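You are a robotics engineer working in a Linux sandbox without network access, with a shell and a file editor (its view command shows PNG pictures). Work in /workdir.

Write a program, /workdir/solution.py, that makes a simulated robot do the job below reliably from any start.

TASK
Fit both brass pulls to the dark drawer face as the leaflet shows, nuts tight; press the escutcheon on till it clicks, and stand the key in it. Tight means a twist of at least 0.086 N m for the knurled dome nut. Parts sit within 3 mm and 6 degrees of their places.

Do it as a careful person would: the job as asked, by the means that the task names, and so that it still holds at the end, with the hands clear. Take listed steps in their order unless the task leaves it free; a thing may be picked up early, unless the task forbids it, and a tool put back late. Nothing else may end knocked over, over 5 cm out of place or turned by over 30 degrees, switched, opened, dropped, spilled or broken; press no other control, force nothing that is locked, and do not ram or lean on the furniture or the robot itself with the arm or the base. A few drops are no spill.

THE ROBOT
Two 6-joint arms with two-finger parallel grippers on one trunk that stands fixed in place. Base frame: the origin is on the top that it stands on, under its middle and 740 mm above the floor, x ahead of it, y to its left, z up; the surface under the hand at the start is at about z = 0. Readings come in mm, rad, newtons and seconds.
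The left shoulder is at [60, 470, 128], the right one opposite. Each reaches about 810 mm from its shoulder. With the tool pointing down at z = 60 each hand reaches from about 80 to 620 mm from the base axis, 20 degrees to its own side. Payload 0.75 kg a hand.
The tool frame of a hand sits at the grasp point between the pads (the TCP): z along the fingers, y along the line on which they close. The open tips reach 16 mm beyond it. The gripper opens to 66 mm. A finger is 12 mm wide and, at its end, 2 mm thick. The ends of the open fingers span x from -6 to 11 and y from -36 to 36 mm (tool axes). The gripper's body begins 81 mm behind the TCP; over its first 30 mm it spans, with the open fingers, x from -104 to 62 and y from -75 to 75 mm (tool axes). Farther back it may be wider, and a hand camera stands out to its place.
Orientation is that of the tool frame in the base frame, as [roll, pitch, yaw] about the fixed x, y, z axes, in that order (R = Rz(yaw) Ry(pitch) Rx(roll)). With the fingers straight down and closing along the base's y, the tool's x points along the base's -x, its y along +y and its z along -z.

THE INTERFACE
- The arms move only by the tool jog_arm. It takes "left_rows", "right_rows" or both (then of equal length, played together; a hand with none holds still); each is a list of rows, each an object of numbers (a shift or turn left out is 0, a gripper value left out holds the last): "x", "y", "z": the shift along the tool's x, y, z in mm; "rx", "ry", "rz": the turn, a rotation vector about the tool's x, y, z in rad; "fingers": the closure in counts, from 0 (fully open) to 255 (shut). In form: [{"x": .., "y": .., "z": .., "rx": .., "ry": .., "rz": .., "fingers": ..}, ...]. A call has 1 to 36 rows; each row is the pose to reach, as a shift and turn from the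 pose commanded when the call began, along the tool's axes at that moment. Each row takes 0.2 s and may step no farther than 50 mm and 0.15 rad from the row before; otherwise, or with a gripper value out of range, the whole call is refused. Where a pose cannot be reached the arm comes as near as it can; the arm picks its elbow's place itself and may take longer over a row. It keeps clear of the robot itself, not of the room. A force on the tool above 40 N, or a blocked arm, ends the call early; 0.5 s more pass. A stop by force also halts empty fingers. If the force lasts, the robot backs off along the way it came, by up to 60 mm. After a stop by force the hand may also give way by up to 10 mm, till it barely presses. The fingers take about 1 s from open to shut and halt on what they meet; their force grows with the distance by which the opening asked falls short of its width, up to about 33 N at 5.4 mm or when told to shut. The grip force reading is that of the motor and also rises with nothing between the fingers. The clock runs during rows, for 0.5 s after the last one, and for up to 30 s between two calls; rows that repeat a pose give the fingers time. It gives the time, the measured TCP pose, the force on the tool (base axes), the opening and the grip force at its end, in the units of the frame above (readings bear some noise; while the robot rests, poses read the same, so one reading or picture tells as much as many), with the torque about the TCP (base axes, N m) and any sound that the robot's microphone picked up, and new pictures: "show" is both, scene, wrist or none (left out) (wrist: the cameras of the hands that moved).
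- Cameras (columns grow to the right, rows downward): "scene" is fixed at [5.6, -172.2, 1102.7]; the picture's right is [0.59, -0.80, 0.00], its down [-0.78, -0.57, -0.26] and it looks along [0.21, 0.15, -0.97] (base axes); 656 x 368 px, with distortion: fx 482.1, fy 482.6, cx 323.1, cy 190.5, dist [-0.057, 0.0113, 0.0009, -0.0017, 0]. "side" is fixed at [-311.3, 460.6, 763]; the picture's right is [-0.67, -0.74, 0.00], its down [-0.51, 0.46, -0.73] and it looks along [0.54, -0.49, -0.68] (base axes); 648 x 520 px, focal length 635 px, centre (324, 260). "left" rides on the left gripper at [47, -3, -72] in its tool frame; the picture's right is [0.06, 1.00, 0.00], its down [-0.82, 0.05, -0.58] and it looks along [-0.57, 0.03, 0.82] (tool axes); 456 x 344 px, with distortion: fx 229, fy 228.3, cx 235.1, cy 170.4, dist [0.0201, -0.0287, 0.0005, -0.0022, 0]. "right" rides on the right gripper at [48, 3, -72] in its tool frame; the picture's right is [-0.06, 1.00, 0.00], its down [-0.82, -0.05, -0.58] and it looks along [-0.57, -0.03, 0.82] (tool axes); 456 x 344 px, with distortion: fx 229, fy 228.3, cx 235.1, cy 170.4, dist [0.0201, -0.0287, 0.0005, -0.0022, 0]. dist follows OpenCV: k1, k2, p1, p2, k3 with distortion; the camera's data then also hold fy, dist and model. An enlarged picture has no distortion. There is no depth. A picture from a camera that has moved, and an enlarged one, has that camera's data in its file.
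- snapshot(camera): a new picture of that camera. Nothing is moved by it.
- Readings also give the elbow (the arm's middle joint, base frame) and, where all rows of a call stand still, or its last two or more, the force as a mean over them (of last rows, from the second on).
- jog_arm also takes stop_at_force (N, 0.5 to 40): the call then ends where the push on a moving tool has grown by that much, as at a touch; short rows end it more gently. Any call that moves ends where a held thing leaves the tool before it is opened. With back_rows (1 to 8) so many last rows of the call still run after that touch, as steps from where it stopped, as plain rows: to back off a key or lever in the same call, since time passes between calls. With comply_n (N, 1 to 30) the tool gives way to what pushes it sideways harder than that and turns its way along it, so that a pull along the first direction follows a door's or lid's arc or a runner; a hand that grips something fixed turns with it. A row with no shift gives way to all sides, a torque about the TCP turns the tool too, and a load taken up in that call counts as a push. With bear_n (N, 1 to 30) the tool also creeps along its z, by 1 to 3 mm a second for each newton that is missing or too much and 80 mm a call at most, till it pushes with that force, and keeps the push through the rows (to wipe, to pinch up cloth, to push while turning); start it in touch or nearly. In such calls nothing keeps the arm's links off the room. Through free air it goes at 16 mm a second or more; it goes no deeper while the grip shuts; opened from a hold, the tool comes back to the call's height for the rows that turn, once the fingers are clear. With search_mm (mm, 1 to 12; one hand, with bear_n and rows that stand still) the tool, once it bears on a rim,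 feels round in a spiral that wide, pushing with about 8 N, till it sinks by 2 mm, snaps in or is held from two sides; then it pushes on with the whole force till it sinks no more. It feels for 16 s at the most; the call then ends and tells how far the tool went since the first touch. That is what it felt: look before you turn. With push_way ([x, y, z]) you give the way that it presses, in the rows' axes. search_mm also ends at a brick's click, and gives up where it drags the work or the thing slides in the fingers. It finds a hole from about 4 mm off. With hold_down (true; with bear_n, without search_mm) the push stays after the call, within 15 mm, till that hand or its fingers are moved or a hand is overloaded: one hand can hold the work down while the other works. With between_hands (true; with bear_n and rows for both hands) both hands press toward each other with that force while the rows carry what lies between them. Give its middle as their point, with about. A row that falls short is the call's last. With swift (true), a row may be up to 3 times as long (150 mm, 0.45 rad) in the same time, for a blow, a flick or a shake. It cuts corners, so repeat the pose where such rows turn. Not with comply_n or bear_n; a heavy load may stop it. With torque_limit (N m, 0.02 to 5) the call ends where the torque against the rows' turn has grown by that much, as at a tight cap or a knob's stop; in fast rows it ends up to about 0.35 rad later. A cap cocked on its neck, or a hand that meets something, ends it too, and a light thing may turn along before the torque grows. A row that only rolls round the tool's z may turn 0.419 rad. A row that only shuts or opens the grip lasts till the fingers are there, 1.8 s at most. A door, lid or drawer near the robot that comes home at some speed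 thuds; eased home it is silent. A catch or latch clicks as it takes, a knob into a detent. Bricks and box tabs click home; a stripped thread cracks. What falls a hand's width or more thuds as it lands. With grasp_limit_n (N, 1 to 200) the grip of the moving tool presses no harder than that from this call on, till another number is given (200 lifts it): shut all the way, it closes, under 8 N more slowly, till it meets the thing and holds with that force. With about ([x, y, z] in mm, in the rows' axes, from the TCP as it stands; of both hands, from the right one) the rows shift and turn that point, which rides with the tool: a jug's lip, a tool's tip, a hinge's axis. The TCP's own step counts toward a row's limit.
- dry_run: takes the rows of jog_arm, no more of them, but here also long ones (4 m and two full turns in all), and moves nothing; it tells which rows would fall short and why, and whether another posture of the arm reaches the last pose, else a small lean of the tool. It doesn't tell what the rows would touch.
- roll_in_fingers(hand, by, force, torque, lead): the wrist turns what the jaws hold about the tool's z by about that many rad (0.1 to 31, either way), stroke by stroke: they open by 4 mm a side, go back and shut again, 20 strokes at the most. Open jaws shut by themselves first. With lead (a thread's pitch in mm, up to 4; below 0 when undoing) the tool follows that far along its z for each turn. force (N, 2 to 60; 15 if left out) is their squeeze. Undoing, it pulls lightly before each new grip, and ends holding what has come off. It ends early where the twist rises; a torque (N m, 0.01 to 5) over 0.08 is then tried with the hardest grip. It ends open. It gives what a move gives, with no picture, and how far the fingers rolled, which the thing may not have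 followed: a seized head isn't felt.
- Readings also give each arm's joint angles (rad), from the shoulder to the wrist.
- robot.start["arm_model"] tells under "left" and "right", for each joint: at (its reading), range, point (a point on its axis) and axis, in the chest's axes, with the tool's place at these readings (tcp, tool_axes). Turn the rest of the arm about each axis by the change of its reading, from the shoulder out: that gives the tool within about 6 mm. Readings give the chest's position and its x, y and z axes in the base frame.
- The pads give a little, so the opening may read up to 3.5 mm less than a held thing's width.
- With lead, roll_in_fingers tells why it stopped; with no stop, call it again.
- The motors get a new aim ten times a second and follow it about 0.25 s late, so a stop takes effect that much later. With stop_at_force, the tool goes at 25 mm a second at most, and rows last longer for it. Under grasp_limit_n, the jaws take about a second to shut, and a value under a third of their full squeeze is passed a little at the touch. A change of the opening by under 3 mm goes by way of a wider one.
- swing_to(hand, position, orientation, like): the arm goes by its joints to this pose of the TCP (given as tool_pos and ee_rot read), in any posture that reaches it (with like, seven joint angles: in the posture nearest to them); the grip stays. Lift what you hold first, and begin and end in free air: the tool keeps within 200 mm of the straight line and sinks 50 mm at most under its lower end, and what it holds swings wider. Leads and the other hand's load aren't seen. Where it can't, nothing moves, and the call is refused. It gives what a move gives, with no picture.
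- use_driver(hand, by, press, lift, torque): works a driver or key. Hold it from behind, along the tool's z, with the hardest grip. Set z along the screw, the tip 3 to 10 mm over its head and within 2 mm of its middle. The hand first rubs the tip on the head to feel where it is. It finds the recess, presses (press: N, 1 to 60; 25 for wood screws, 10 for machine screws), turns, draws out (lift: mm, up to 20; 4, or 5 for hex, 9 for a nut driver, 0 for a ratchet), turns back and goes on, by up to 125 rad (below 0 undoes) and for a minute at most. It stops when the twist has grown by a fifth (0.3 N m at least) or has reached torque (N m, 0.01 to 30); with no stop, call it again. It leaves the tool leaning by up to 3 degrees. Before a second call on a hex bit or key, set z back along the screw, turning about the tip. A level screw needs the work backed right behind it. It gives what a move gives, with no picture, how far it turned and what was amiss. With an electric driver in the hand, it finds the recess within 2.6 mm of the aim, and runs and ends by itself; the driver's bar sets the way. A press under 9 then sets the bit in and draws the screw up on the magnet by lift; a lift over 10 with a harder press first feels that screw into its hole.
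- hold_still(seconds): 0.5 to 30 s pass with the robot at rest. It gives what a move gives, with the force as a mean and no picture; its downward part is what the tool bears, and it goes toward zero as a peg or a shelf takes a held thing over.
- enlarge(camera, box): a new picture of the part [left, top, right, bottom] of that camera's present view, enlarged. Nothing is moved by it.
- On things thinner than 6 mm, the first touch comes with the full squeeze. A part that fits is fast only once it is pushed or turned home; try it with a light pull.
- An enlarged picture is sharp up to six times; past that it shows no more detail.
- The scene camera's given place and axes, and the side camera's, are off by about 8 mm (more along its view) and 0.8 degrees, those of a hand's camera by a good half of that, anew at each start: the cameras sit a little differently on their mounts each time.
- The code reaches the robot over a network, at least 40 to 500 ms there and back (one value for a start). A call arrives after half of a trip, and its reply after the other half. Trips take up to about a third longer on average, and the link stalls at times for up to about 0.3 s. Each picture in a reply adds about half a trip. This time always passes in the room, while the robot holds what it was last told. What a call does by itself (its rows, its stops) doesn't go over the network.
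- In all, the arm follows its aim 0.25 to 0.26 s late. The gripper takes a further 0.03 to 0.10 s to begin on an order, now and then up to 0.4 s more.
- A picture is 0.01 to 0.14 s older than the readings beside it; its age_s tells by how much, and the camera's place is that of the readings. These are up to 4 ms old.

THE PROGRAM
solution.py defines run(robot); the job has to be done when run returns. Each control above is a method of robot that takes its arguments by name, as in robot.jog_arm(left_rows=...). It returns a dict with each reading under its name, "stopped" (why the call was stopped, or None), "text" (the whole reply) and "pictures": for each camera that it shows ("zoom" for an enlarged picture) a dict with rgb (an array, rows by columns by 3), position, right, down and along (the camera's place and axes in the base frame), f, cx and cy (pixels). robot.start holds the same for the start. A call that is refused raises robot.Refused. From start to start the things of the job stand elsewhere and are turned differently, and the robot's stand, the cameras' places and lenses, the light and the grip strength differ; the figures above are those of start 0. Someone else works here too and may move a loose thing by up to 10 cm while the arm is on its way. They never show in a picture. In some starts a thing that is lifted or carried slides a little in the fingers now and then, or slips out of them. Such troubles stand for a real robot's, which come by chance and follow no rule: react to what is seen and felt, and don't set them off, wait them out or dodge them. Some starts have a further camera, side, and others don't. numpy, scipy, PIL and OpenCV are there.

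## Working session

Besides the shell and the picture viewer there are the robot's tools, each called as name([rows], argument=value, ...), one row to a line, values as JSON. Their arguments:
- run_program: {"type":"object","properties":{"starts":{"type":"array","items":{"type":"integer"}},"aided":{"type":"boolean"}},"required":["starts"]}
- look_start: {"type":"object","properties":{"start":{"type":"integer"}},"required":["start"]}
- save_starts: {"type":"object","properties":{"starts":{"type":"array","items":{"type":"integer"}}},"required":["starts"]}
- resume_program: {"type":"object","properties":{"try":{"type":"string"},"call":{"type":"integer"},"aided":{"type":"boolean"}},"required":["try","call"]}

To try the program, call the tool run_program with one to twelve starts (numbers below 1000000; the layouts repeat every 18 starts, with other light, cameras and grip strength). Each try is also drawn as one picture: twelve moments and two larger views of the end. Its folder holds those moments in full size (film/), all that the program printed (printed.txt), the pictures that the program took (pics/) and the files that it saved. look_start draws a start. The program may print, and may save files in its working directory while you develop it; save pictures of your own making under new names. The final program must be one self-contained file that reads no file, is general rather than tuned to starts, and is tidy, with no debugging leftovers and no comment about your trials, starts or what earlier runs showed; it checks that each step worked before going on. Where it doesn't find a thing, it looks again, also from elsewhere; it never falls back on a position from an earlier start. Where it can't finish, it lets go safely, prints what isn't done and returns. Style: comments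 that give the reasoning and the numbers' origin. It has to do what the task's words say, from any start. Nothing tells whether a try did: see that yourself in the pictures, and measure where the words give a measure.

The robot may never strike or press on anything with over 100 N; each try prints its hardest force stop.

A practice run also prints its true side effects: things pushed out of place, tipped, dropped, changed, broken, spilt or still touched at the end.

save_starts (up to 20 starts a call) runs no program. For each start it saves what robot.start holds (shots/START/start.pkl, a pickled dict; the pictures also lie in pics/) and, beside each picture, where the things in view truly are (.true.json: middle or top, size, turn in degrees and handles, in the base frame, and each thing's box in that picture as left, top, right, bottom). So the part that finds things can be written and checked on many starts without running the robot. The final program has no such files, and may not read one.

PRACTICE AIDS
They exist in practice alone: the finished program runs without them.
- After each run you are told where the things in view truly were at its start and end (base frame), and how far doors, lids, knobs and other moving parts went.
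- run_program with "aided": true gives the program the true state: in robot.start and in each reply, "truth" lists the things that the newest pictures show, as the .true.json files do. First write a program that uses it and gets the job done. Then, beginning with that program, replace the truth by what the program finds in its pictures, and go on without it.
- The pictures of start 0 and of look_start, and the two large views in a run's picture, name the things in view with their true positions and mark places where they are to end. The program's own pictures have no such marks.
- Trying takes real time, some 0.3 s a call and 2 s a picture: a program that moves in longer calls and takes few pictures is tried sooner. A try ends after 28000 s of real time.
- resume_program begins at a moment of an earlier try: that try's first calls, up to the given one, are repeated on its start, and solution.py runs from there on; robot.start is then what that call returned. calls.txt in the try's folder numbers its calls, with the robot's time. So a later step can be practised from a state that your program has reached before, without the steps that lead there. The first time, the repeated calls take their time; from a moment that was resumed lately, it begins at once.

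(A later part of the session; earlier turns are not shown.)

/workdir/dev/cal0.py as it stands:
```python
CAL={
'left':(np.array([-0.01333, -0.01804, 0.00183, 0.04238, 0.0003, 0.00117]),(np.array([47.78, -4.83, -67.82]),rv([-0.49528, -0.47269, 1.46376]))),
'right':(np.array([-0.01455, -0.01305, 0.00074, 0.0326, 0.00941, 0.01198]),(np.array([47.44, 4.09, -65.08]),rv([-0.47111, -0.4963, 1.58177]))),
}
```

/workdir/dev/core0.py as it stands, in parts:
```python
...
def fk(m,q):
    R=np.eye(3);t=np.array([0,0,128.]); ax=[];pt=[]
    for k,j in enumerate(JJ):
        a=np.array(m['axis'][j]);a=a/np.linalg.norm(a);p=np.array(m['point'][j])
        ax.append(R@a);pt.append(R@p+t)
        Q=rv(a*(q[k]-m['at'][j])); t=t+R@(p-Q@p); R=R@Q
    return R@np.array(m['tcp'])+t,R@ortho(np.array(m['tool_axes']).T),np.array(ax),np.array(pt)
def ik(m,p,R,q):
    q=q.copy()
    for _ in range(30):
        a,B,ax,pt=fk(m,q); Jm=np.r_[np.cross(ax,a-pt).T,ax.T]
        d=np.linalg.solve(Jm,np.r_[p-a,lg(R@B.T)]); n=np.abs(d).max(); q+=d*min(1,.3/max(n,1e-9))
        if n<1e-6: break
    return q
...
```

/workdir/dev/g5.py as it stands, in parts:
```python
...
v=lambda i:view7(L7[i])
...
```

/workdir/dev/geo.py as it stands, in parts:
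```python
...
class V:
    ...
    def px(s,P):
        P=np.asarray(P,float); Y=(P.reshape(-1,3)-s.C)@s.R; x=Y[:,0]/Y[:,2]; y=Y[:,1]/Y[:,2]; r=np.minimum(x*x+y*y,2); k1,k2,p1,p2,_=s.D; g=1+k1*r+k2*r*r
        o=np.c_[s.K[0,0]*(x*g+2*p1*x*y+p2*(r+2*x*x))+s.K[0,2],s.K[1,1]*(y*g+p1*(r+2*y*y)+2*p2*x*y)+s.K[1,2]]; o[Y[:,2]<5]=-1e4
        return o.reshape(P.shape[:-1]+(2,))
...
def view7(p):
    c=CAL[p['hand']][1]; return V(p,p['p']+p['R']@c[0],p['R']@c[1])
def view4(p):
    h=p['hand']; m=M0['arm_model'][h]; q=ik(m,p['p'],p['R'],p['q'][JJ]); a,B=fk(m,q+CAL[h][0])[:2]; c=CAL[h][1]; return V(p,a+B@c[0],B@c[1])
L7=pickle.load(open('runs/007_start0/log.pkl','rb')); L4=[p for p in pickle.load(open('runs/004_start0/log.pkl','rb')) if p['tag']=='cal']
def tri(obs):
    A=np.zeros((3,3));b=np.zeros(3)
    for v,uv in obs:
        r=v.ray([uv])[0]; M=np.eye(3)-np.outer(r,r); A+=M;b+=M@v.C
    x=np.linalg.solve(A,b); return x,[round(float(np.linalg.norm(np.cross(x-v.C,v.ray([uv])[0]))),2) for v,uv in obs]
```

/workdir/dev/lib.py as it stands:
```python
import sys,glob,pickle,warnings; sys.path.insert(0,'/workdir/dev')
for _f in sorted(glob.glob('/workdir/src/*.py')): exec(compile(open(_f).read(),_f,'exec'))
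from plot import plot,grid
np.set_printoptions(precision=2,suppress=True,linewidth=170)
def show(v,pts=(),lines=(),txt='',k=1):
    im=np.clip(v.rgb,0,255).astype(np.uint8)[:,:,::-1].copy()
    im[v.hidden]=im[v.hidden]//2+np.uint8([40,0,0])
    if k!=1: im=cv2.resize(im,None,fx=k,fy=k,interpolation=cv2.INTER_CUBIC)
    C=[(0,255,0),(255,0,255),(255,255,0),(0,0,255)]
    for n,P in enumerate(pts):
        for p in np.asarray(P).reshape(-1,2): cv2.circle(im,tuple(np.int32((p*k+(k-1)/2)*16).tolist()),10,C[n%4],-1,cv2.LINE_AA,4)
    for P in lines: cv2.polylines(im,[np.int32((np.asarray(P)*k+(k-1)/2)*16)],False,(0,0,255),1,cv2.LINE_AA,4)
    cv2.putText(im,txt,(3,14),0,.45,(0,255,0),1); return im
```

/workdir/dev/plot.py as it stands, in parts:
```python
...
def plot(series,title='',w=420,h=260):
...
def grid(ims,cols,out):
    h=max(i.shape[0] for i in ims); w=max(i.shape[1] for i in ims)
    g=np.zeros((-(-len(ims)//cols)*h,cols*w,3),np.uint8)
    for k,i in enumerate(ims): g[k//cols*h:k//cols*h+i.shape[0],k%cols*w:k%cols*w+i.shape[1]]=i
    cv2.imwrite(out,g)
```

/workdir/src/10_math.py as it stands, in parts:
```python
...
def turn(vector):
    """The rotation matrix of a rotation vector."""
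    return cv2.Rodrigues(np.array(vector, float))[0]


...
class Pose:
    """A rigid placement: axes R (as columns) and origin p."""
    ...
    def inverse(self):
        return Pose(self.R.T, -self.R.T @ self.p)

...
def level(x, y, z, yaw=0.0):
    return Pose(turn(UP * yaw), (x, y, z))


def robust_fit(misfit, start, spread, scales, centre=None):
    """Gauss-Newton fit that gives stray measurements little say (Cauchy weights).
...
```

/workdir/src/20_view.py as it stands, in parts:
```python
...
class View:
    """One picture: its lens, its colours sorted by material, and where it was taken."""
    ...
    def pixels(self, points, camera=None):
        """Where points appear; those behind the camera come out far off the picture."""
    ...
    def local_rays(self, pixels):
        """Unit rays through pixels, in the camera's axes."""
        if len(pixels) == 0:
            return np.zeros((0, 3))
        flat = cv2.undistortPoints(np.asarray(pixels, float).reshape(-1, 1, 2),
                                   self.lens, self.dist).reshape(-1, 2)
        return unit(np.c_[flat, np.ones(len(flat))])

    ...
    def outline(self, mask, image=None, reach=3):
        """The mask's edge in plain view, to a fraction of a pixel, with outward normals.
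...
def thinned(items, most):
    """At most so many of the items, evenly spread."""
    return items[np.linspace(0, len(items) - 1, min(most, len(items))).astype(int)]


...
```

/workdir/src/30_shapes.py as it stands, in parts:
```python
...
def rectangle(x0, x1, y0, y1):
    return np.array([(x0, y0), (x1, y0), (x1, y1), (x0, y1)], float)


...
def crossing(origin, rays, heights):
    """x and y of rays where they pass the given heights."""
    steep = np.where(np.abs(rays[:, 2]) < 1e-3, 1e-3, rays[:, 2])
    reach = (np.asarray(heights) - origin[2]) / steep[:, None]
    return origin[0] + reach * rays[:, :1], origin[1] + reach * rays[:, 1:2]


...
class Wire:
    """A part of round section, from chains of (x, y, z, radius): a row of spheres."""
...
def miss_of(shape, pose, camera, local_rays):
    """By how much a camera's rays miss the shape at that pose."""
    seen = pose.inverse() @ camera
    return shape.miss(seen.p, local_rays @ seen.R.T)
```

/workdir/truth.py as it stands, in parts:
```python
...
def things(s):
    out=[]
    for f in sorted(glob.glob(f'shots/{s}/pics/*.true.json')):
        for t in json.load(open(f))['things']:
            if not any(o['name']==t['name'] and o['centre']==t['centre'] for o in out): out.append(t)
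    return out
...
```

View /workdir/start0/pics/000_side.png

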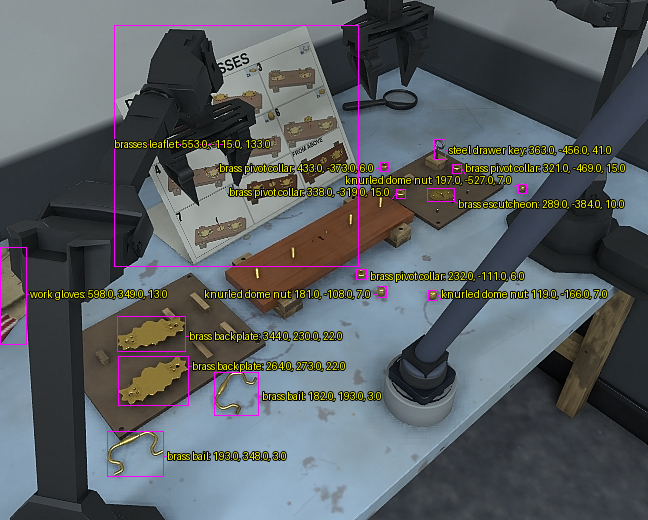

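```bash
cd /workdir && cat truth.py mont.py dev/plot.py dev/e4.py dev/g4.py dev/g5.py && python -c "
import pickle,json
s=pickle.load(open('shots/0/start.pkl','rb'))
print(json.dumps(s['arm_model']))
print(list(s.keys()))
print({k:(v if k!='rgb' else v.shape) for k,v in s['pictures']['left'].items()})
" && python -c "
from truth import *
for t in things(0).items(): print(t)
"
```

```text
import json,glob
def things(s):
    out=[]
    for f in sorted(glob.glob(f'shots/{s}/pics/*.true.json')):
        for t in json.load(open(f))['things']:
            if not any(o['name']==t['name'] and o['centre']==t['centre'] for o in out): out.append(t)
    return out
if __name__=='__main__':
    for s in range(18):
        T=things(s)
        print('--',s)
        for n in ['brass backplate','brass bail','brass pivot collar','knurled dome nut','brass escutcheon','steel drawer key','brasses leaflet']:
            print('  ',n.split()[-1][:6],' '.join('(%d,%d,%d%s%s)'%(*t['centre'], '' if n.split()[-1] in('collar','nut') else ' y%d'%t['yaw'],' t%d'%t['tilt'] if t['tilt'] else '') for t in T if t['name']==n),end=' |')
        print()
import sys, cv2, numpy as np
# usage: mont.py out cols scale files...
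out=sys.argv[1]; cols=int(sys.argv[2]); sc=float(sys.argv[3])
ims=[]
for f in sys.argv[4:]:
    im=cv2.imread(f)
    if im is None: continue
    im=cv2.resize(im,None,fx=sc,fy=sc,interpolation=cv2.INTER_AREA if sc<1 else cv2.INTER_CUBIC)
    cv2.putText(im,f.split('/')[-1][:-4],(3,12),0,0.45,(0,255,0),1)
    ims.append(im)
h=max(i.shape[0] for i in ims); w=max(i.shape[1] for i in ims)
rows=(len(ims)+cols-1)//cols
g=np.zeros((rows*h,cols*w,3),np.uint8)
for k,i in enumerate(ims):
    g[(k//cols)*h:(k//cols)*h+i.shape[0],(k%cols)*w:(k%cols)*w+i.shape[1]]=i
cv2.imwrite(out,g)
import numpy as np, cv2
COL=[(200,0,0),(0,140,0),(0,0,220),(0,140,200),(180,0,180),(0,0,0)]
def plot(series,title='',w=420,h=260):
    im=np.full((h,w,3),255,np.uint8)
    xs=np.concatenate([s[0] for s in series]); ys=np.concatenate([s[1] for s in series])
    x0,x1,y0,y1=xs.min(),xs.max()+1e-9,ys.min(),ys.max()+1e-9
    for k,(x,y) in enumerate(series):
        P=np.c_[35+(np.asarray(x)-x0)/(x1-x0)*(w-45),h-20-(np.asarray(y)-y0)/(y1-y0)*(h-40)].astype(np.int32)
        cv2.polylines(im,[P],False,COL[k%6],1,cv2.LINE_AA)
        for p in P: cv2.circle(im,tuple(map(int,p)),2,COL[k%6],-1)
    for t,o in ((title,(60,12)),('%.3g'%y1,(0,24)),('%.3g'%y0,(0,h-20)),('%.3g'%x0,(30,h-4)),('%.3g'%x1,(w-45,h-4))): cv2.putText(im,t,o,0,.4,(0,0,0),1)
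    return im
def grid(ims,cols,out):
    h=max(i.shape[0] for i in ims); w=max(i.shape[1] for i in ims)
    g=np.zeros((-(-len(ims)//cols)*h,cols*w,3),np.uint8)
    for k,i in enumerate(ims): g[k//cols*h:k//cols*h+i.shape[0],k%cols*w:k%cols*w+i.shape[1]]=i
    cv2.imwrite(out,g)
def run(robot):
    L=Arm(robot,'left',*CAL['left']); Rr=Arm(robot,'right',*CAL['right'])
    Rr.swing([300,-450,250],DOWN); L.swing([264,273,200],DOWN)
    def look(A,P,yaw,tilt,dist,size,tag,full=True):
        R=Rz(yaw)@rv([0,-tilt,0])@DOWN
        c=A.cam[0]+A.cam[1]@np.array([0,-.36,1])/1.063*dist
        p=np.array(P)-R@c
        if p[2]<78: p=p+R@(A.cam[0]-c)/(R@(A.cam[0]-c))[2]*(78-p[2])
        A.go(p+[0,0,25],R); A.go(p,R,hold=2)
        if full: A.pic(None,tag)
        A.zoom(P,size,tag)
    for yaw,tilt in ((0,-.25),(-1.2,0),(1.2,0),(0,.55)):
        look(L,[264,273,20],yaw,tilt,150,125,'plate')
    for yaw,tilt in ((0,-.25),(-1.2,0),(1.2,.3)):
        look(L,[182,193,3],yaw,tilt,150,105,'bail')
    L.go([220,200,120],DOWN); L.go([120,150,90],DOWN)
    for f in (0,85,170,215,255):
        L.grip(f,4); L.pic(None,'fing'); L.pic((130,60,330,211),'fing')
    L.grip(0)
    L.go([300,100,150],DOWN)
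    for yaw,tilt in ((0,-.25),(-1.2,0),(0,.55)):
        look(L,[322,50,40],yaw,tilt,140,120,'studsL')
    L.go([300,100,180],DOWN); L.swing([300,450,250],DOWN)
    Rr.swing([320,-120,200],DOWN)
    for yaw,tilt in ((0,-.25),(1.2,0),(0,.6)):
        look(Rr,[335,-80,35],yaw,tilt,130,50,'keyhole')
    for yaw,tilt in ((0,-.25),(1.2,0),(0,.6)):
        look(Rr,[325,-200,40],yaw,tilt,140,120,'studsR')
    Rr.go([250,-150,150],DOWN)
    for yaw,tilt in ((0,-.3),(1.5,.2),(1.5,.7)):
        look(Rr,[232,-111,6],yaw,tilt,130,40,'collar',False); Rr.zoom([181,-108,7],40,'nut')
    Rr.go([200,-150,150],Rz(.7)@DOWN); Rr.go([150,-150,90],DOWN)
    for f in (0,85,170,215,255):
        Rr.grip(f,4); Rr.pic(None,'fing'); Rr.pic((130,60,330,211),'fing')
    Rr.grip(0); Rr.go([280,-330,160],DOWN)
    for yaw,tilt in ((0,-.3),(-1.2,0),(1.2,0)):
        look(Rr,[289,-384,10],yaw,tilt,170,70,'esc')
    Rr.go([330,-420,160],DOWN)
    for yaw,tilt in ((0,-.1),(0,.5),(1.3,.5),(-1.3,.4)):
        look(Rr,[363,-456,48],yaw,tilt,170,90,'key')
    LOG.append(dict(tag='model',model=robot.start['arm_model']))
    dump()
exec(open('dev/geo.py').read()); exec(open('dev/lib.py').read())
def W7(i):
    a=view7(L7[i]); return View(L7[i],Pose(a.R,a.C))
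# flat parts: rectify the outline on the top plane
def flat(i,h0,h1,z,D):
    v=W7(i); P=v.ground([h0,h1],z); k=D/length(P[1]-P[0]); z=v.camera.p[2]+(z-v.camera.p[2])*k; P=v.ground([h0,h1],z)
    ex=unit(P[0]-P[1]); ey=np.cross(UP,ex); c=P.mean(0)
    return view7(L7[i]),c,ex,ey,z
ims=[]
def rect(i,h0,h1,z,D,w,h,k):
    a,c,ex,ey,z=flat(i,h0,h1,z,D); print(z,c,ex)
    im=a.ortho(c,ex,-ey,w,h,k)[:,:,::-1].copy()
    for x in range(-60,61,5):
        j=int((x+w/2)*k); 
        for y in range(-40,41,5): cv2.circle(im,(j,int((h/2-y)*k)),1,(0,255,0) if x%10 or y%10 else (255,255,255),-1)
        if x%10==0: cv2.putText(im,str(x),(j-8,12),0,.4,(0,255,0))
    for y in range(-40,41,10): cv2.putText(im,str(y),(2,int((h/2-y)*k)+4),0,.4,(0,255,0))
    return im
a=rect(1,(72,162),(357,183),24,76,110,60,12)
b=rect(63,(243,282),(235,62),14.4,32,52,46,14)
v=view7(L7[9]); P=v.hit([(500-456,512-347),(772-456,370-347)],6); print(P,np.linalg.norm(P[0]-P[1]))
c=rect(9,(772-456,370-347),(500-456,512-347),6,np.linalg.norm(P[0]-P[1]),80,100,7)
g=np.zeros((720+700,1320,3),np.uint8); g[:720]=a; g[720:720+b.shape[0],:b.shape[1]]=b; g[720:,750:750+560]=c
cv2.imwrite('v/a.png',g)
exec(open('dev/geo.py').read()); exec(open('dev/lib.py').read())
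def W7(i):
    a=view7(L7[i]); return View(L7[i],Pose(a.R,a.C))
ims=[]
def lathe(ids,prof,g0,p0,sp):
    VV=[W7(i) for i in ids]; O=[thinned(v.outline(cv2.morphologyEx(v.brass.astype(np.uint8),cv2.MORPH_CLOSE,np.ones((5,5))),reach=4)[0],300) for v in VV]
    n=len(g0)
    def mis(x):
        P=mirrored(prof(x[:n])); out=[]
        for k,(v,o) in enumerate(zip(VV,O)):
            c=x[n:n+3]+x[n+3+3*k:n+6+3*k]; r=v.rays(o); og=v.camera.p-c
            t=(r@(UP*6-og))[:,None]+np.linspace(-12,12,61); pts=og+t[...,None]*r[:,None]
            d=line_distance(np.c_[np.hypot(pts[...,0],pts[...,1]).ravel(),pts[...,2].ravel()],np.array(prof(x[:n]))).reshape(t.shape)
            out.append((-d).min(1))
        return np.concatenate(out)
    x,r=robust_fit(mis,np.r_[g0,p0,np.zeros(3*len(ids))],list(sp)+[3,3,1]+[.3]*3*len(ids),[2,1,1,.5,.3,.2,.1,.1,.1,.07,.07])
    print(x[:n],x[n:n+3],x[n+3:],np.median(np.abs(r)))
    for k,(v,o) in enumerate(zip(VV,O)):
        c=x[n:n+3]+x[n+3+3*k:n+6+3*k]
        ims.append(show(v,[o],[v.pixels(np.c_[ring(0,0,r,48),np.full(48,z)]+c) for r,z in prof(x[:n])[1:-1]]))
lathe([42,44,46],lambda g:[(0,0),(g[0],0),(g[0],g[1]),(g[2],g[1]),(g[2],g[3]-g[4]),(g[2]-g[4],g[3]),(0,g[3])],[5,4.5,9,12.5,1],[232,-111,3],[2,2,1,.5,1])
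lathe([45,47],lambda g:[(0,0),(g[0],0),(g[0],g[1]),(g[2],g[1]+1),(g[3],11),(g[4],12.8),(g[5],13.7),(0,14)],[7.5,8,7,6,4.2,2],[181,-108,3],[1,2,1,1,1,1])
# key
VV=[W7(i) for i in (65,67,69,71)]; O=[]
for v in VV:
    r,g,b=cv2.split(cv2.GaussianBlur(v.rgb,(0,0),1)); m=((r-b)<.17*(r+15))&((r-b)>-.1*r)
    O.append(v.outline(m)[0]); ims.append(show(v,[O[-1]]))
grid(ims,3,'v/a.png')
v=lambda i:view7(L7[i])
print('key top',tri([(v(65),(677-456,186)),(v(67),(1137-912,272)),(v(69),(248,617-347)),(v(71),(673-456,620-347))]))
print('block corners',tri([(v(65),(603-456,68)),(v(67),(1050-912,35))]),tri([(v(65),(759-456,224)),(v(67),(1214-912,163))]))
{"left": {"at": [0.93881, 0.46461, 0.0, 0.906, 0.0, 1.79437, 0.93253], "range": [[-3.05433, 3.05433], [-1.81514, 1.22173], [0.0, 0.0], [0.03491, 3.10669], [-3.05433, 3.05433], [-1.8326, 2.19911], [-3.05433, 3.05433]], "point": [[60.0, 470.0, -48.0], [60.0, 470.0, 0.0], [60.0, 470.0, 0.0], [170.8, 318.6, 241.6], [286.6, 160.5, 281.3], [344.5, 81.4, 301.2], [343.1, 83.4, 196.5]], "axis": [[0.0, 0.0, -1.0], [0.8069, 0.5908, 0.0], [0.0, 0.0, 0.0], [0.8069, 0.5908, 0.0], [-0.5789, 0.7907, -0.1989], [0.8069, 0.5907, -0.0001], [0.0139, -0.0188, 0.9997]], "slides": [false, false, false, false, false, false, false], "tcp": [341.8, 85.1, 101.5], "tool_axes": [[-0.9999, 0.0055, 0.0132], [0.0057, 0.9998, 0.0187], [-0.0131, 0.0188, -0.9997]]}, "right": {"at": [0.85975, 0.02827, 0.0, 1.26222, 0.0007, 1.87169, 0.85434], "range": [[-3.05433, 3.05433], [-1.81514, 1.22173], [0.0, 0.0], [0.03491, 3.10669], [-3.05433, 3.05433], [-1.8326, 2.19911], [-3.05433, 3.05433]], "point": [[60.0, -470.0, -48.0], [60.0, -470.0, 0.0], [60.0, -470.0, 0.0], [104.4, -418.5, 298.2], [229.8, -272.9, 353.5], [292.5, -200.0, 381.2], [291.1, -201.6, 276.5]], "axis": [[0.0, 0.0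, 1.0], [-0.7577, 0.6526, 0.0], [0.0, 0.0, 0.0], [-0.7577, 0.6526, 0.0], [0.6272, 0.7281, 0.2766], [-0.7578, 0.6525, 0.0007], [-0.014, -0.0152, -0.9998]], "slides": [false, false, false, false, false, false, false], "tcp": [289.8, -203.1, 181.5], "tool_axes": [[-0.9999, -0.0047, 0.0133], [-0.0049, 0.9999, -0.0152], [-0.0132, -0.0152, -0.9998]]}}
['stopped', 'text', 'time_s', 'left_tool_pos', 'left_ee_rot', 'left_contact_force', 'left_torque', 'left_finger_gap', 'left_gripper_force', 'left_joint angles', 'left_elbow', 'right_tool_pos', 'right_ee_rot', 'right_contact_force', 'right_torque', 'right_finger_gap', 'right_gripper_force', 'right_joint angles', 'right_elbow', 'chest position', 'chest axes', 'pictures', 'arm_model']
{'position': array([295.9,  80.5, 301.2]), 'right': array([-0.0533,  0.9983,  0.0197]), 'down': array([0.8252, 0.033 , 0.5639]), 'along': array([ 0.5623,  0.0462, -0.8257]), 'f': 229.0, 'cx': 235.1, 'cy': 170.4, 'fy': 228.3, 'dist': array([ 0.0201, -0.0287,  0.0005, -0.0022,  0.    ]), 'model': 'radial', 'age_s': 0.118, 'rgb': (344, 456, 3)}Traceback (most recent call last):
  File "<string>", line 3, in <module>
    for t in things(0).items(): print(t)
             ^^^^^^^^^^^^^^^
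AttributeError: 'list' object has no attribute 'items'
```

```bash
cd /workdir && df -h . | tail -1 && ls runs/007_start0 runs/005_start0 && ls runs/007_start0/pics | head -8 && du -sh runs/007_start0/pics && head -12 runs/007_start0/calls.txt && cat dev/e3.py dev/a3.py && python -c "
from truth import *
for t in things(0)[:3]: print(t)
import pickle
s=pickle.load(open('shots/0/start.pkl','rb')); print(s['left_ee_rot'],s['left_tool_pos'],s['left_contact_force'],s['left_torque'])
"
```

```text
/dev/vda        252G  1.8G   80G   3% /
runs/005_start0:
calls.txt
film
film.png
log.pkl
out.txt
pics
printed.txt
solution.py

runs/007_start0:
calls.txt
film
film.png
log.pkl
pics
printed.txt
solution.py
000_left.json
000_left.png
000_right.json
000_right.png
000_scene.json
000_scene.png
000_side.json
000_side.png
14M	runs/007_start0/pics
1 1.7 s swing_to
2 3.6 s swing_to
3 5.0 s jog_arm
4 6.3 s jog_arm
5 6.4 s snapshot
6 6.6 s enlarge
7 9.1 s jog_arm
8 10.3 s jog_arm
9 10.4 s snapshot
10 10.5 s enlarge
11 14.8 s jog_arm
12 16.0 s jog_arm
def run(robot):
    A=Arm(robot,'right'); m=robot.start['arm_model']['right']
    A.swing([310,-90,130],DOWN)
    out=open('out.txt','w')
    print(robot.dry_run(right_rows=[dict(z=5.)])['text'],file=out)
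    q0=ik(m,A.cp,A.cR,A.q[JJ])
    def go(q,tag,pic=False,**kw):
        p,R,_,_=fk(m,q); r=A.jog(p,R,**kw)
        LOG.append(dict(tag=tag,qc=q.copy(),q=A.q[JJ],p=A.p,R=A.R,F=A.F,T=r['right_torque'],t=r['time_s']))
        if pic: A.pic((150,40,302,155),'z'+tag)
    for j in range(6):
        st=0.002 if j in(1,2) else 0.001
        for k in list(range(1,16))+list(range(14,-16,-1))+list(range(-14,1)):
            q=q0.copy(); q[j]+=k*st; go(q,'j%d'%j,pic=(j==0 and abs(k)<=15))
    for j in range(6):
        for k in (6,12,18,24,18,12,6,0,-6,-12,-18,-24,0):
            q=q0.copy(); q[j]+=k*.002; go(q,'b%d'%j)
    for z in list(range(130,100,-1))+list(range(100,131,1)):
        go(ik(m,np.array([310,-90,z]),DOWN,q0),'z')
    for i in range(5):
        r=A.take(robot.hold_still(seconds=3)); LOG.append(dict(tag='still',qc=q0,q=A.q[JJ],p=A.p,R=A.R,F=A.F,T=r['right_torque'],t=r['time_s'])); A.pic((150,40,302,155),'zstill')
    LOG.append(dict(tag='model',model=robot.start['arm_model']))
    dump()
import sys; sys.path.insert(0,'dev')
from plot import *; from kin import *
import pickle
L=pickle.load(open('runs/005_start0/log.pkl','rb')); m=L[-1]['model']['right']
ims=[]; q0=L[0]['qc'].copy(); q0[0]-=.001
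for j in range(6):
    ser=[]
    for t in 'jb':
        D=[d for d in L if d['tag']==t+str(j)]
        ser.append((np.array([d['qc'][j]-q0[j] for d in D])*1000,np.array([d['q'][j]-q0[j] for d in D])*1000))
    ims.append(plot(ser,'j%d'%j))
D=[d for d in L if d['tag']=='z']
ims.append(plot([(np.arange(len(D)),np.array([d['p'][k]-fk(m,d['qc'])[0][k] for d in D])) for k in range(3)],'z move err'))
Z=[d for d in L if d['tag']=='zj0']; D=[d for d in L if d['tag']=='j0']
def spot(d):
    g=d['rgb'].astype(np.float32)[:,:,0]; g=cv2.GaussianBlur(g,(0,0),2); w=np.clip(np.median(g)*.6-g,0,None); w[250:]=0; w[:,:60]=0; w[:,-60:]=0
    y,x=np.indices(w.shape); return (w*x).sum()/w.sum()
s=np.array([spot(d) for d in Z]); 
ims.append(plot([(np.array([d['qc'][0]-q0[0] for d in D])*1000,s)],'cam px vs cmd'))
ims.append(plot([(np.array([d['q'][0]-q0[0] for d in D])*1000,s)],'cam px vs read'))
grid(ims,3,'v/a.png')
for d in L:
    if d['tag']=='still': print(d['t'],d['p'],d['q'],d['F'])
print([round(spot(d),2) for d in L if d['tag']=='zstill'])
{'name': 'brass backplate', 'centre': [264.0, 273.0, 22.0], 'size': [100.0, 50.0, 6.0], 'yaw': -91.0, 'tilt': 0, 'foot_top_z': [19.0, 25.0], 'box': [377, -16, 473, 35]}
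{'name': 'brass bail', 'centre': [182.0, 193.0, 3.0], 'size': [72.0, 45.0, 8.0], 'yaw': 118.0, 'tilt': 3, 'foot_top_z': [-2.0, 9.0]}
{'name': 'brass backplate', 'centre': [344.0, 230.0, 22.0], 'size': [100.0, 50.0, 6.0], 'yaw': -106.0, 'tilt': 0, 'foot_top_z': [19.0, 25.0], 'box': [319, 51, 406, 107]}
[3.122, -0.014, 3.136] [341.8, 85.1, 229.5] [0.1, 0.7, -1.1] [0.03, 0.02, 0.01]
```

```bash
cd /workdir && cat > dev/a4.py <<'EOF'
import sys; sys.path.insert(0,'dev')
exec(open('dev/core0.py').read()); from plot import *
np.set_printoptions(precision=3,suppress=True,linewidth=170)
L=pickle.load(open('runs/005_start0/log.pkl','rb')); m=L[-1]['model']['right']
D=[d for d in L if 'qc' in d]
E=[];T=[];Q=[]
for d in D:
    q=ik(m,d['p'],d['R'],d['q']); a,B,ax,pt=fk(m,q); J=np.r_[np.cross(ax,a-pt).T/1000,ax.T]
    E.append(q-d['qc']); T.append(J.T@np.r_[d['F'],d['T']]); Q.append(q)
E=np.array(E);T=np.array(T);Q=np.array(Q)
ims=[]
for j in range(6):
    k,b=np.polyfit(E[:,j],T[:,j],1); print(j,k,-b/k,np.std(T[:,j]-k*E[:,j]-b))
    ims.append(plot([(E[:,j]*1000,T[:,j])],'tau vs lag %d'%j))
q0=D[0]['qc'].copy()
for j in range(6):
    I=[i for i,d in enumerate(D) if d['tag']=='j%d'%j]; I2=[i for i,d in enumerate(D) if d['tag']=='b%d'%j]
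    ims.append(plot([((np.array([D[i]['qc'][j] for i in K])-q0[j])*1000,(Q[K,j]-q0[j])*1000) for K in (I,I2)],'q vs cmd %d'%j))
grid(ims,3,'v/a.png')
EOF
python dev/a4.py
```

```text
0 25.199819313799107 -0.0034106017376841877 0.23000742025408716
1 67.49796224401841 0.008163953503016151 0.594957034814294
2 125.6892218150768 0.02037142443455247 1.0005475131277026
3 7.549020041696547 -0.0005720237511064583 0.10573114279965874
4 71.68560111670158 -0.005269288666040009 0.639777892672003
5 9.307701782573476 -0.0009356299637765145 0.043877761593463536
```

View /workdir/v/a.png

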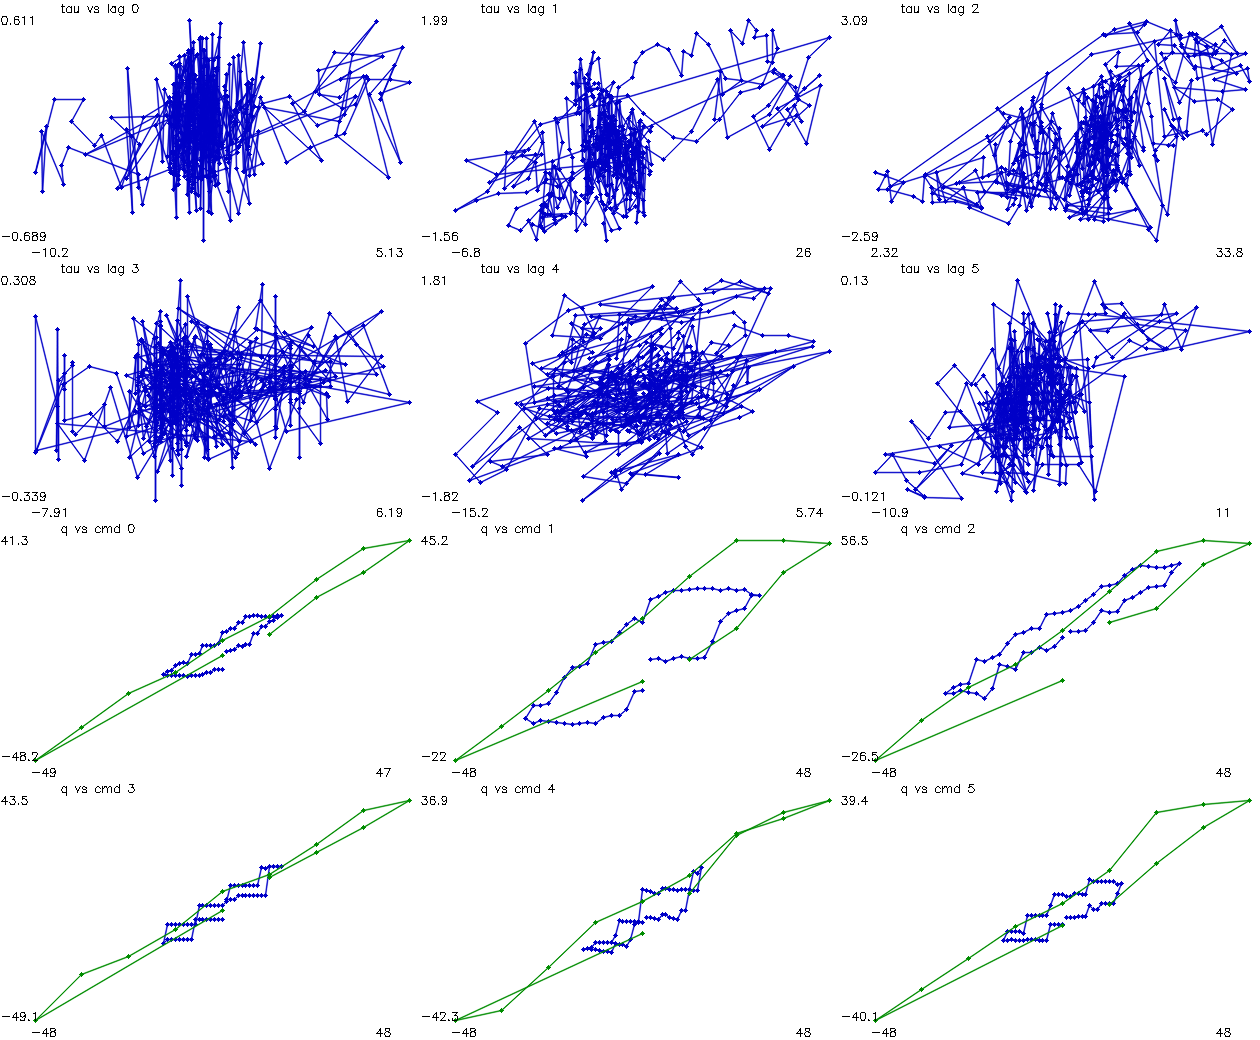

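```bash
cd /workdir && cat > dev/g6.py <<'EOF'
exec(open('dev/geo.py').read()); exec(open('dev/lib.py').read())
def W7(i):
    a=view7(L7[i]); return View(L7[i],Pose(a.R,a.C))
ims=[show(W7(i),txt=str(i)) for i in (48,52,56,65,67,69,71,31,33)]
grid(ims,3,'v/a.png')
EOF
python dev/g6.py
```

```text
(no output)
```

View /workdir/v/a.png

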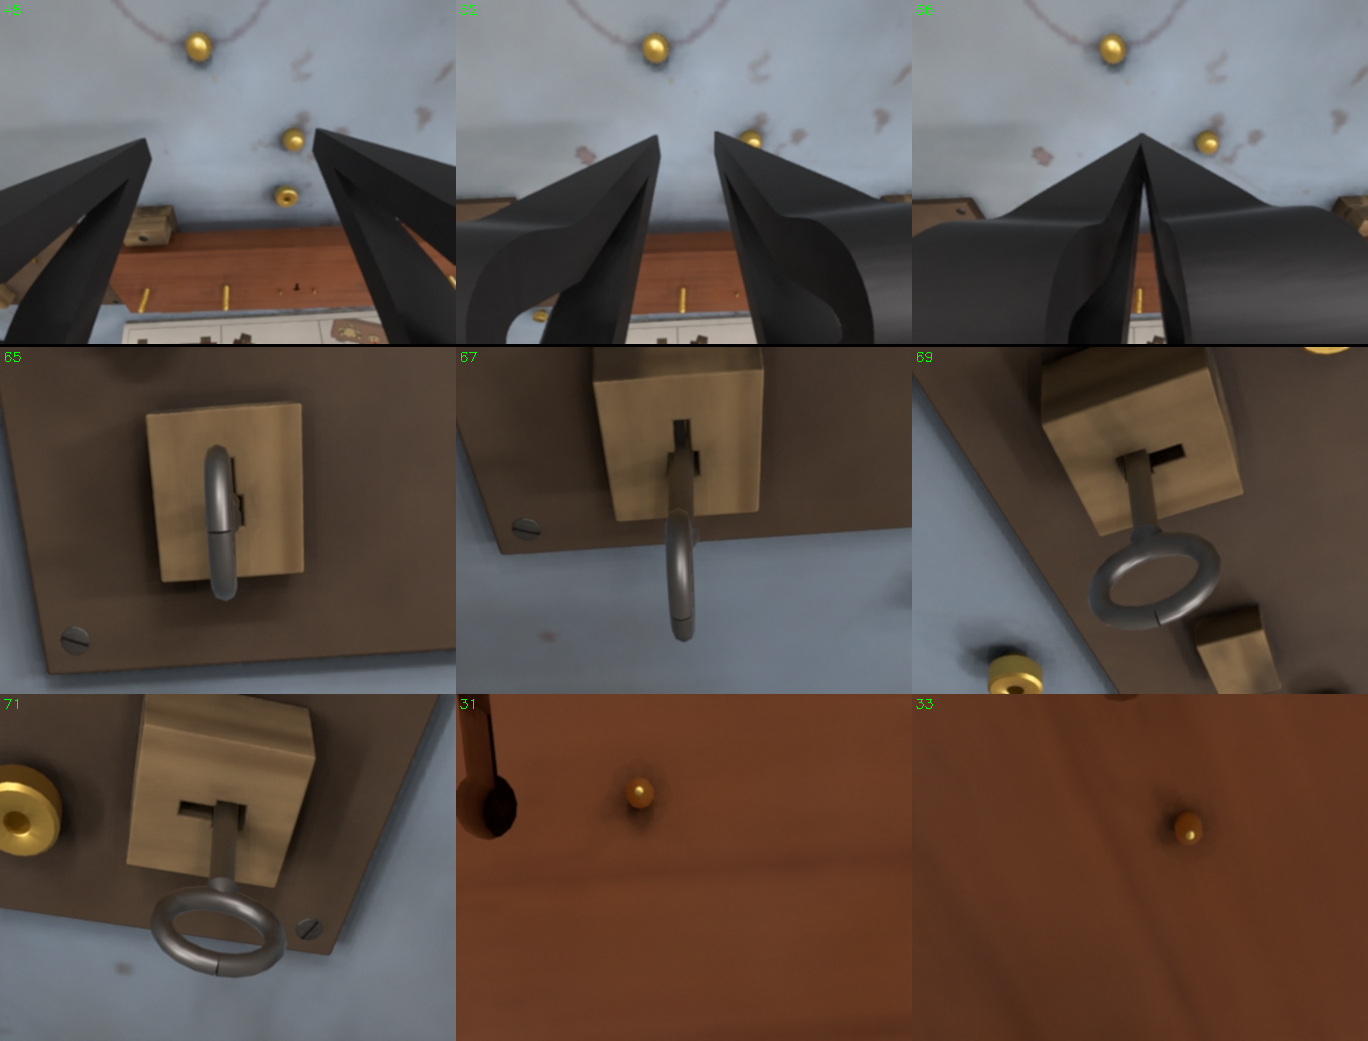

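```bash
cd /workdir && cat > dev/g7.py <<'EOF'
exec(open('dev/geo.py').read()); exec(open('dev/lib.py').read())
def W7(i):
    a=view7(L7[i]); return View(L7[i],Pose(a.R,a.C))
def W4(p):
    a=view4(p); return View(p,Pose(a.R,a.C))
ims=[]
VV=[W7(i) for i in (65,67,69,71)]; O=[]
for v in VV:
    r,g,b=cv2.split(cv2.GaussianBlur(v.rgb,(0,0),1)); m=((r-b)<.17*(r+15))&((r-b)>-.1*r)
    m=cv2.morphologyEx(m.astype(np.uint8),cv2.MORPH_OPEN,np.ones((5,5)))
    O.append(v.outline(m,reach=4)[0])
def key(g):
    a,b,w,s=g; t=np.linspace(0,2*np.pi,41)
    return Wire(np.c_[a*np.sin(t),0*t,b*np.cos(t),0*t+w],[(0,0,-b,s),(0,0,-32,s)])
def mis(x):
    K=key(x[:4]); P=Pose(turn(x[7:10]),x[4:7])
    return np.concatenate([miss_of(K,P,v.camera,v.local_rays(o)) for v,o in zip(VV,O)])
x,r=robust_fit(mis,[10.5,8,2.3,2.3,363,-456,63,0,0,0],[2,2,.5,.5,5,5,5,.1,.1,.1],[3,2,2,1,1,1,.5,.5,.3,.3,.2,.2,.1])
print(x,np.median(np.abs(r)))
K=key(x[:4]); P=Pose(turn(x[7:10]),x[4:7])
for v,o in zip(VV,O):
    yy,xx=np.mgrid[0:344:2,0:456:2]; px=np.c_[xx.ravel(),yy.ravel()]; m=miss_of(K,P,v.camera,v.local_rays(px))
    ims.append(show(v,[o[::3],px[np.abs(m)<.12]]))
v=lambda i:view7(L7[i])
print('block',tri([(v(65),(147,414-347)),(v(67),(594-456,381-347)),(v(69),(1209-912,362-347))]),tri([(v(65),(301,403-347)),(v(67),(762-456,369-347)),(v(69),(1242-912,493-347))]),tri([(v(65),(303,572-347)),(v(67),(759-456,510-347)),(v(69),(1100-912,535-347))]),tri([(v(65),(161,581-347)),(v(67),(617-456,520-347)),(v(69),(1042-912,423-347))]))
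print('slot end',tri([(v(67),(682-456,420-347)),(v(69),(1184-912,450-347)),(v(71),(179,806-694))]))
# board
for hand in('left','right'):
    D=[]
    for v in [W4(p) for p in L4 if p['hand']==hand]+[W7(i) for i in range(24,42) if L7[i]['hand']==hand]:
        m=cv2.morphologyEx(v.red.astype(np.uint8),cv2.MORPH_OPEN,np.ones((5,5)))
        if m.sum()<3000: continue
        dark=cv2.dilate(((v.light<55)&v.grey).astype(np.uint8),np.ones((9,9)))>0; v.hidden=dark
        o,n=v.outline(m); 
        if len(o): D.append((v,thinned(o,300)))
    def mis(x):
        P=level(*x[:4]); out=[]
        for v,o in D:
            s=P.inverse()@v.camera; X,Y=crossing(s.p,v.local_rays(o)@s.R.T,np.linspace(-x[6],0,2))
            a,b=np.abs(X)-x[4]/2,np.abs(Y)-x[5]/2
            out.append((np.hypot(np.maximum(a,0),np.maximum(b,0))+np.minimum(np.maximum(a,b),0)).min(1))
        return np.concatenate(out)
    x,r=robust_fit(mis,[318,-100,40,-np.pi/2,340,100,18],[10,10,5,.05,20,20,10],[8,5,5,3,2,2,1,1,.5,.5,.3,.3])
    print(hand,len(D),x,np.degrees(x[3]),np.median(np.abs(r)))
    P=level(*x[:4]); c=rectangle(-x[4]/2,x[4]/2,-x[5]/2,x[5]/2); c=np.concatenate([np.linspace(c[i],c[(i+1)%4],20) for i in range(4)])
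    for v,o in (D[3],D[-2]): ims.append(show(v,[o],[v.pixels(P(np.c_[c,np.full(len(c),z)])) for z in(0,-x[6])]))
grid(ims,3,'v/a.png')
EOF
python dev/g7.py
```

```text
[  10.92    8.35    2.04    2.05  360.81 -457.21   64.72    0.02   -0.09    0.  ] 0.2824159799989815
block (array([ 343.72, -471.22,   30.58]), [0.06, 0.39, 0.37]) (array([ 343.95, -439.76,   30.91]), [0.22, 0.06, 0.23]) (array([ 377.36, -439.58,   31.  ]), [0.22, 0.22, 0.11]) (array([ 377.18, -471.33,   31.44]), [0.36, 0.35, 0.06])
slot end (array([ 353.07, -455.28,   31.43]), [0.14, 0.2, 0.24])
left 36 [ 315.47 -100.3    41.44   -1.57  346.92  104.03    2.31] -90.19856786953613 0.7788354522553007
right 56 [316.01 -99.65  41.08  -1.58 349.44 103.23   7.7 ] -90.26083124243554 28.949782407976425
```

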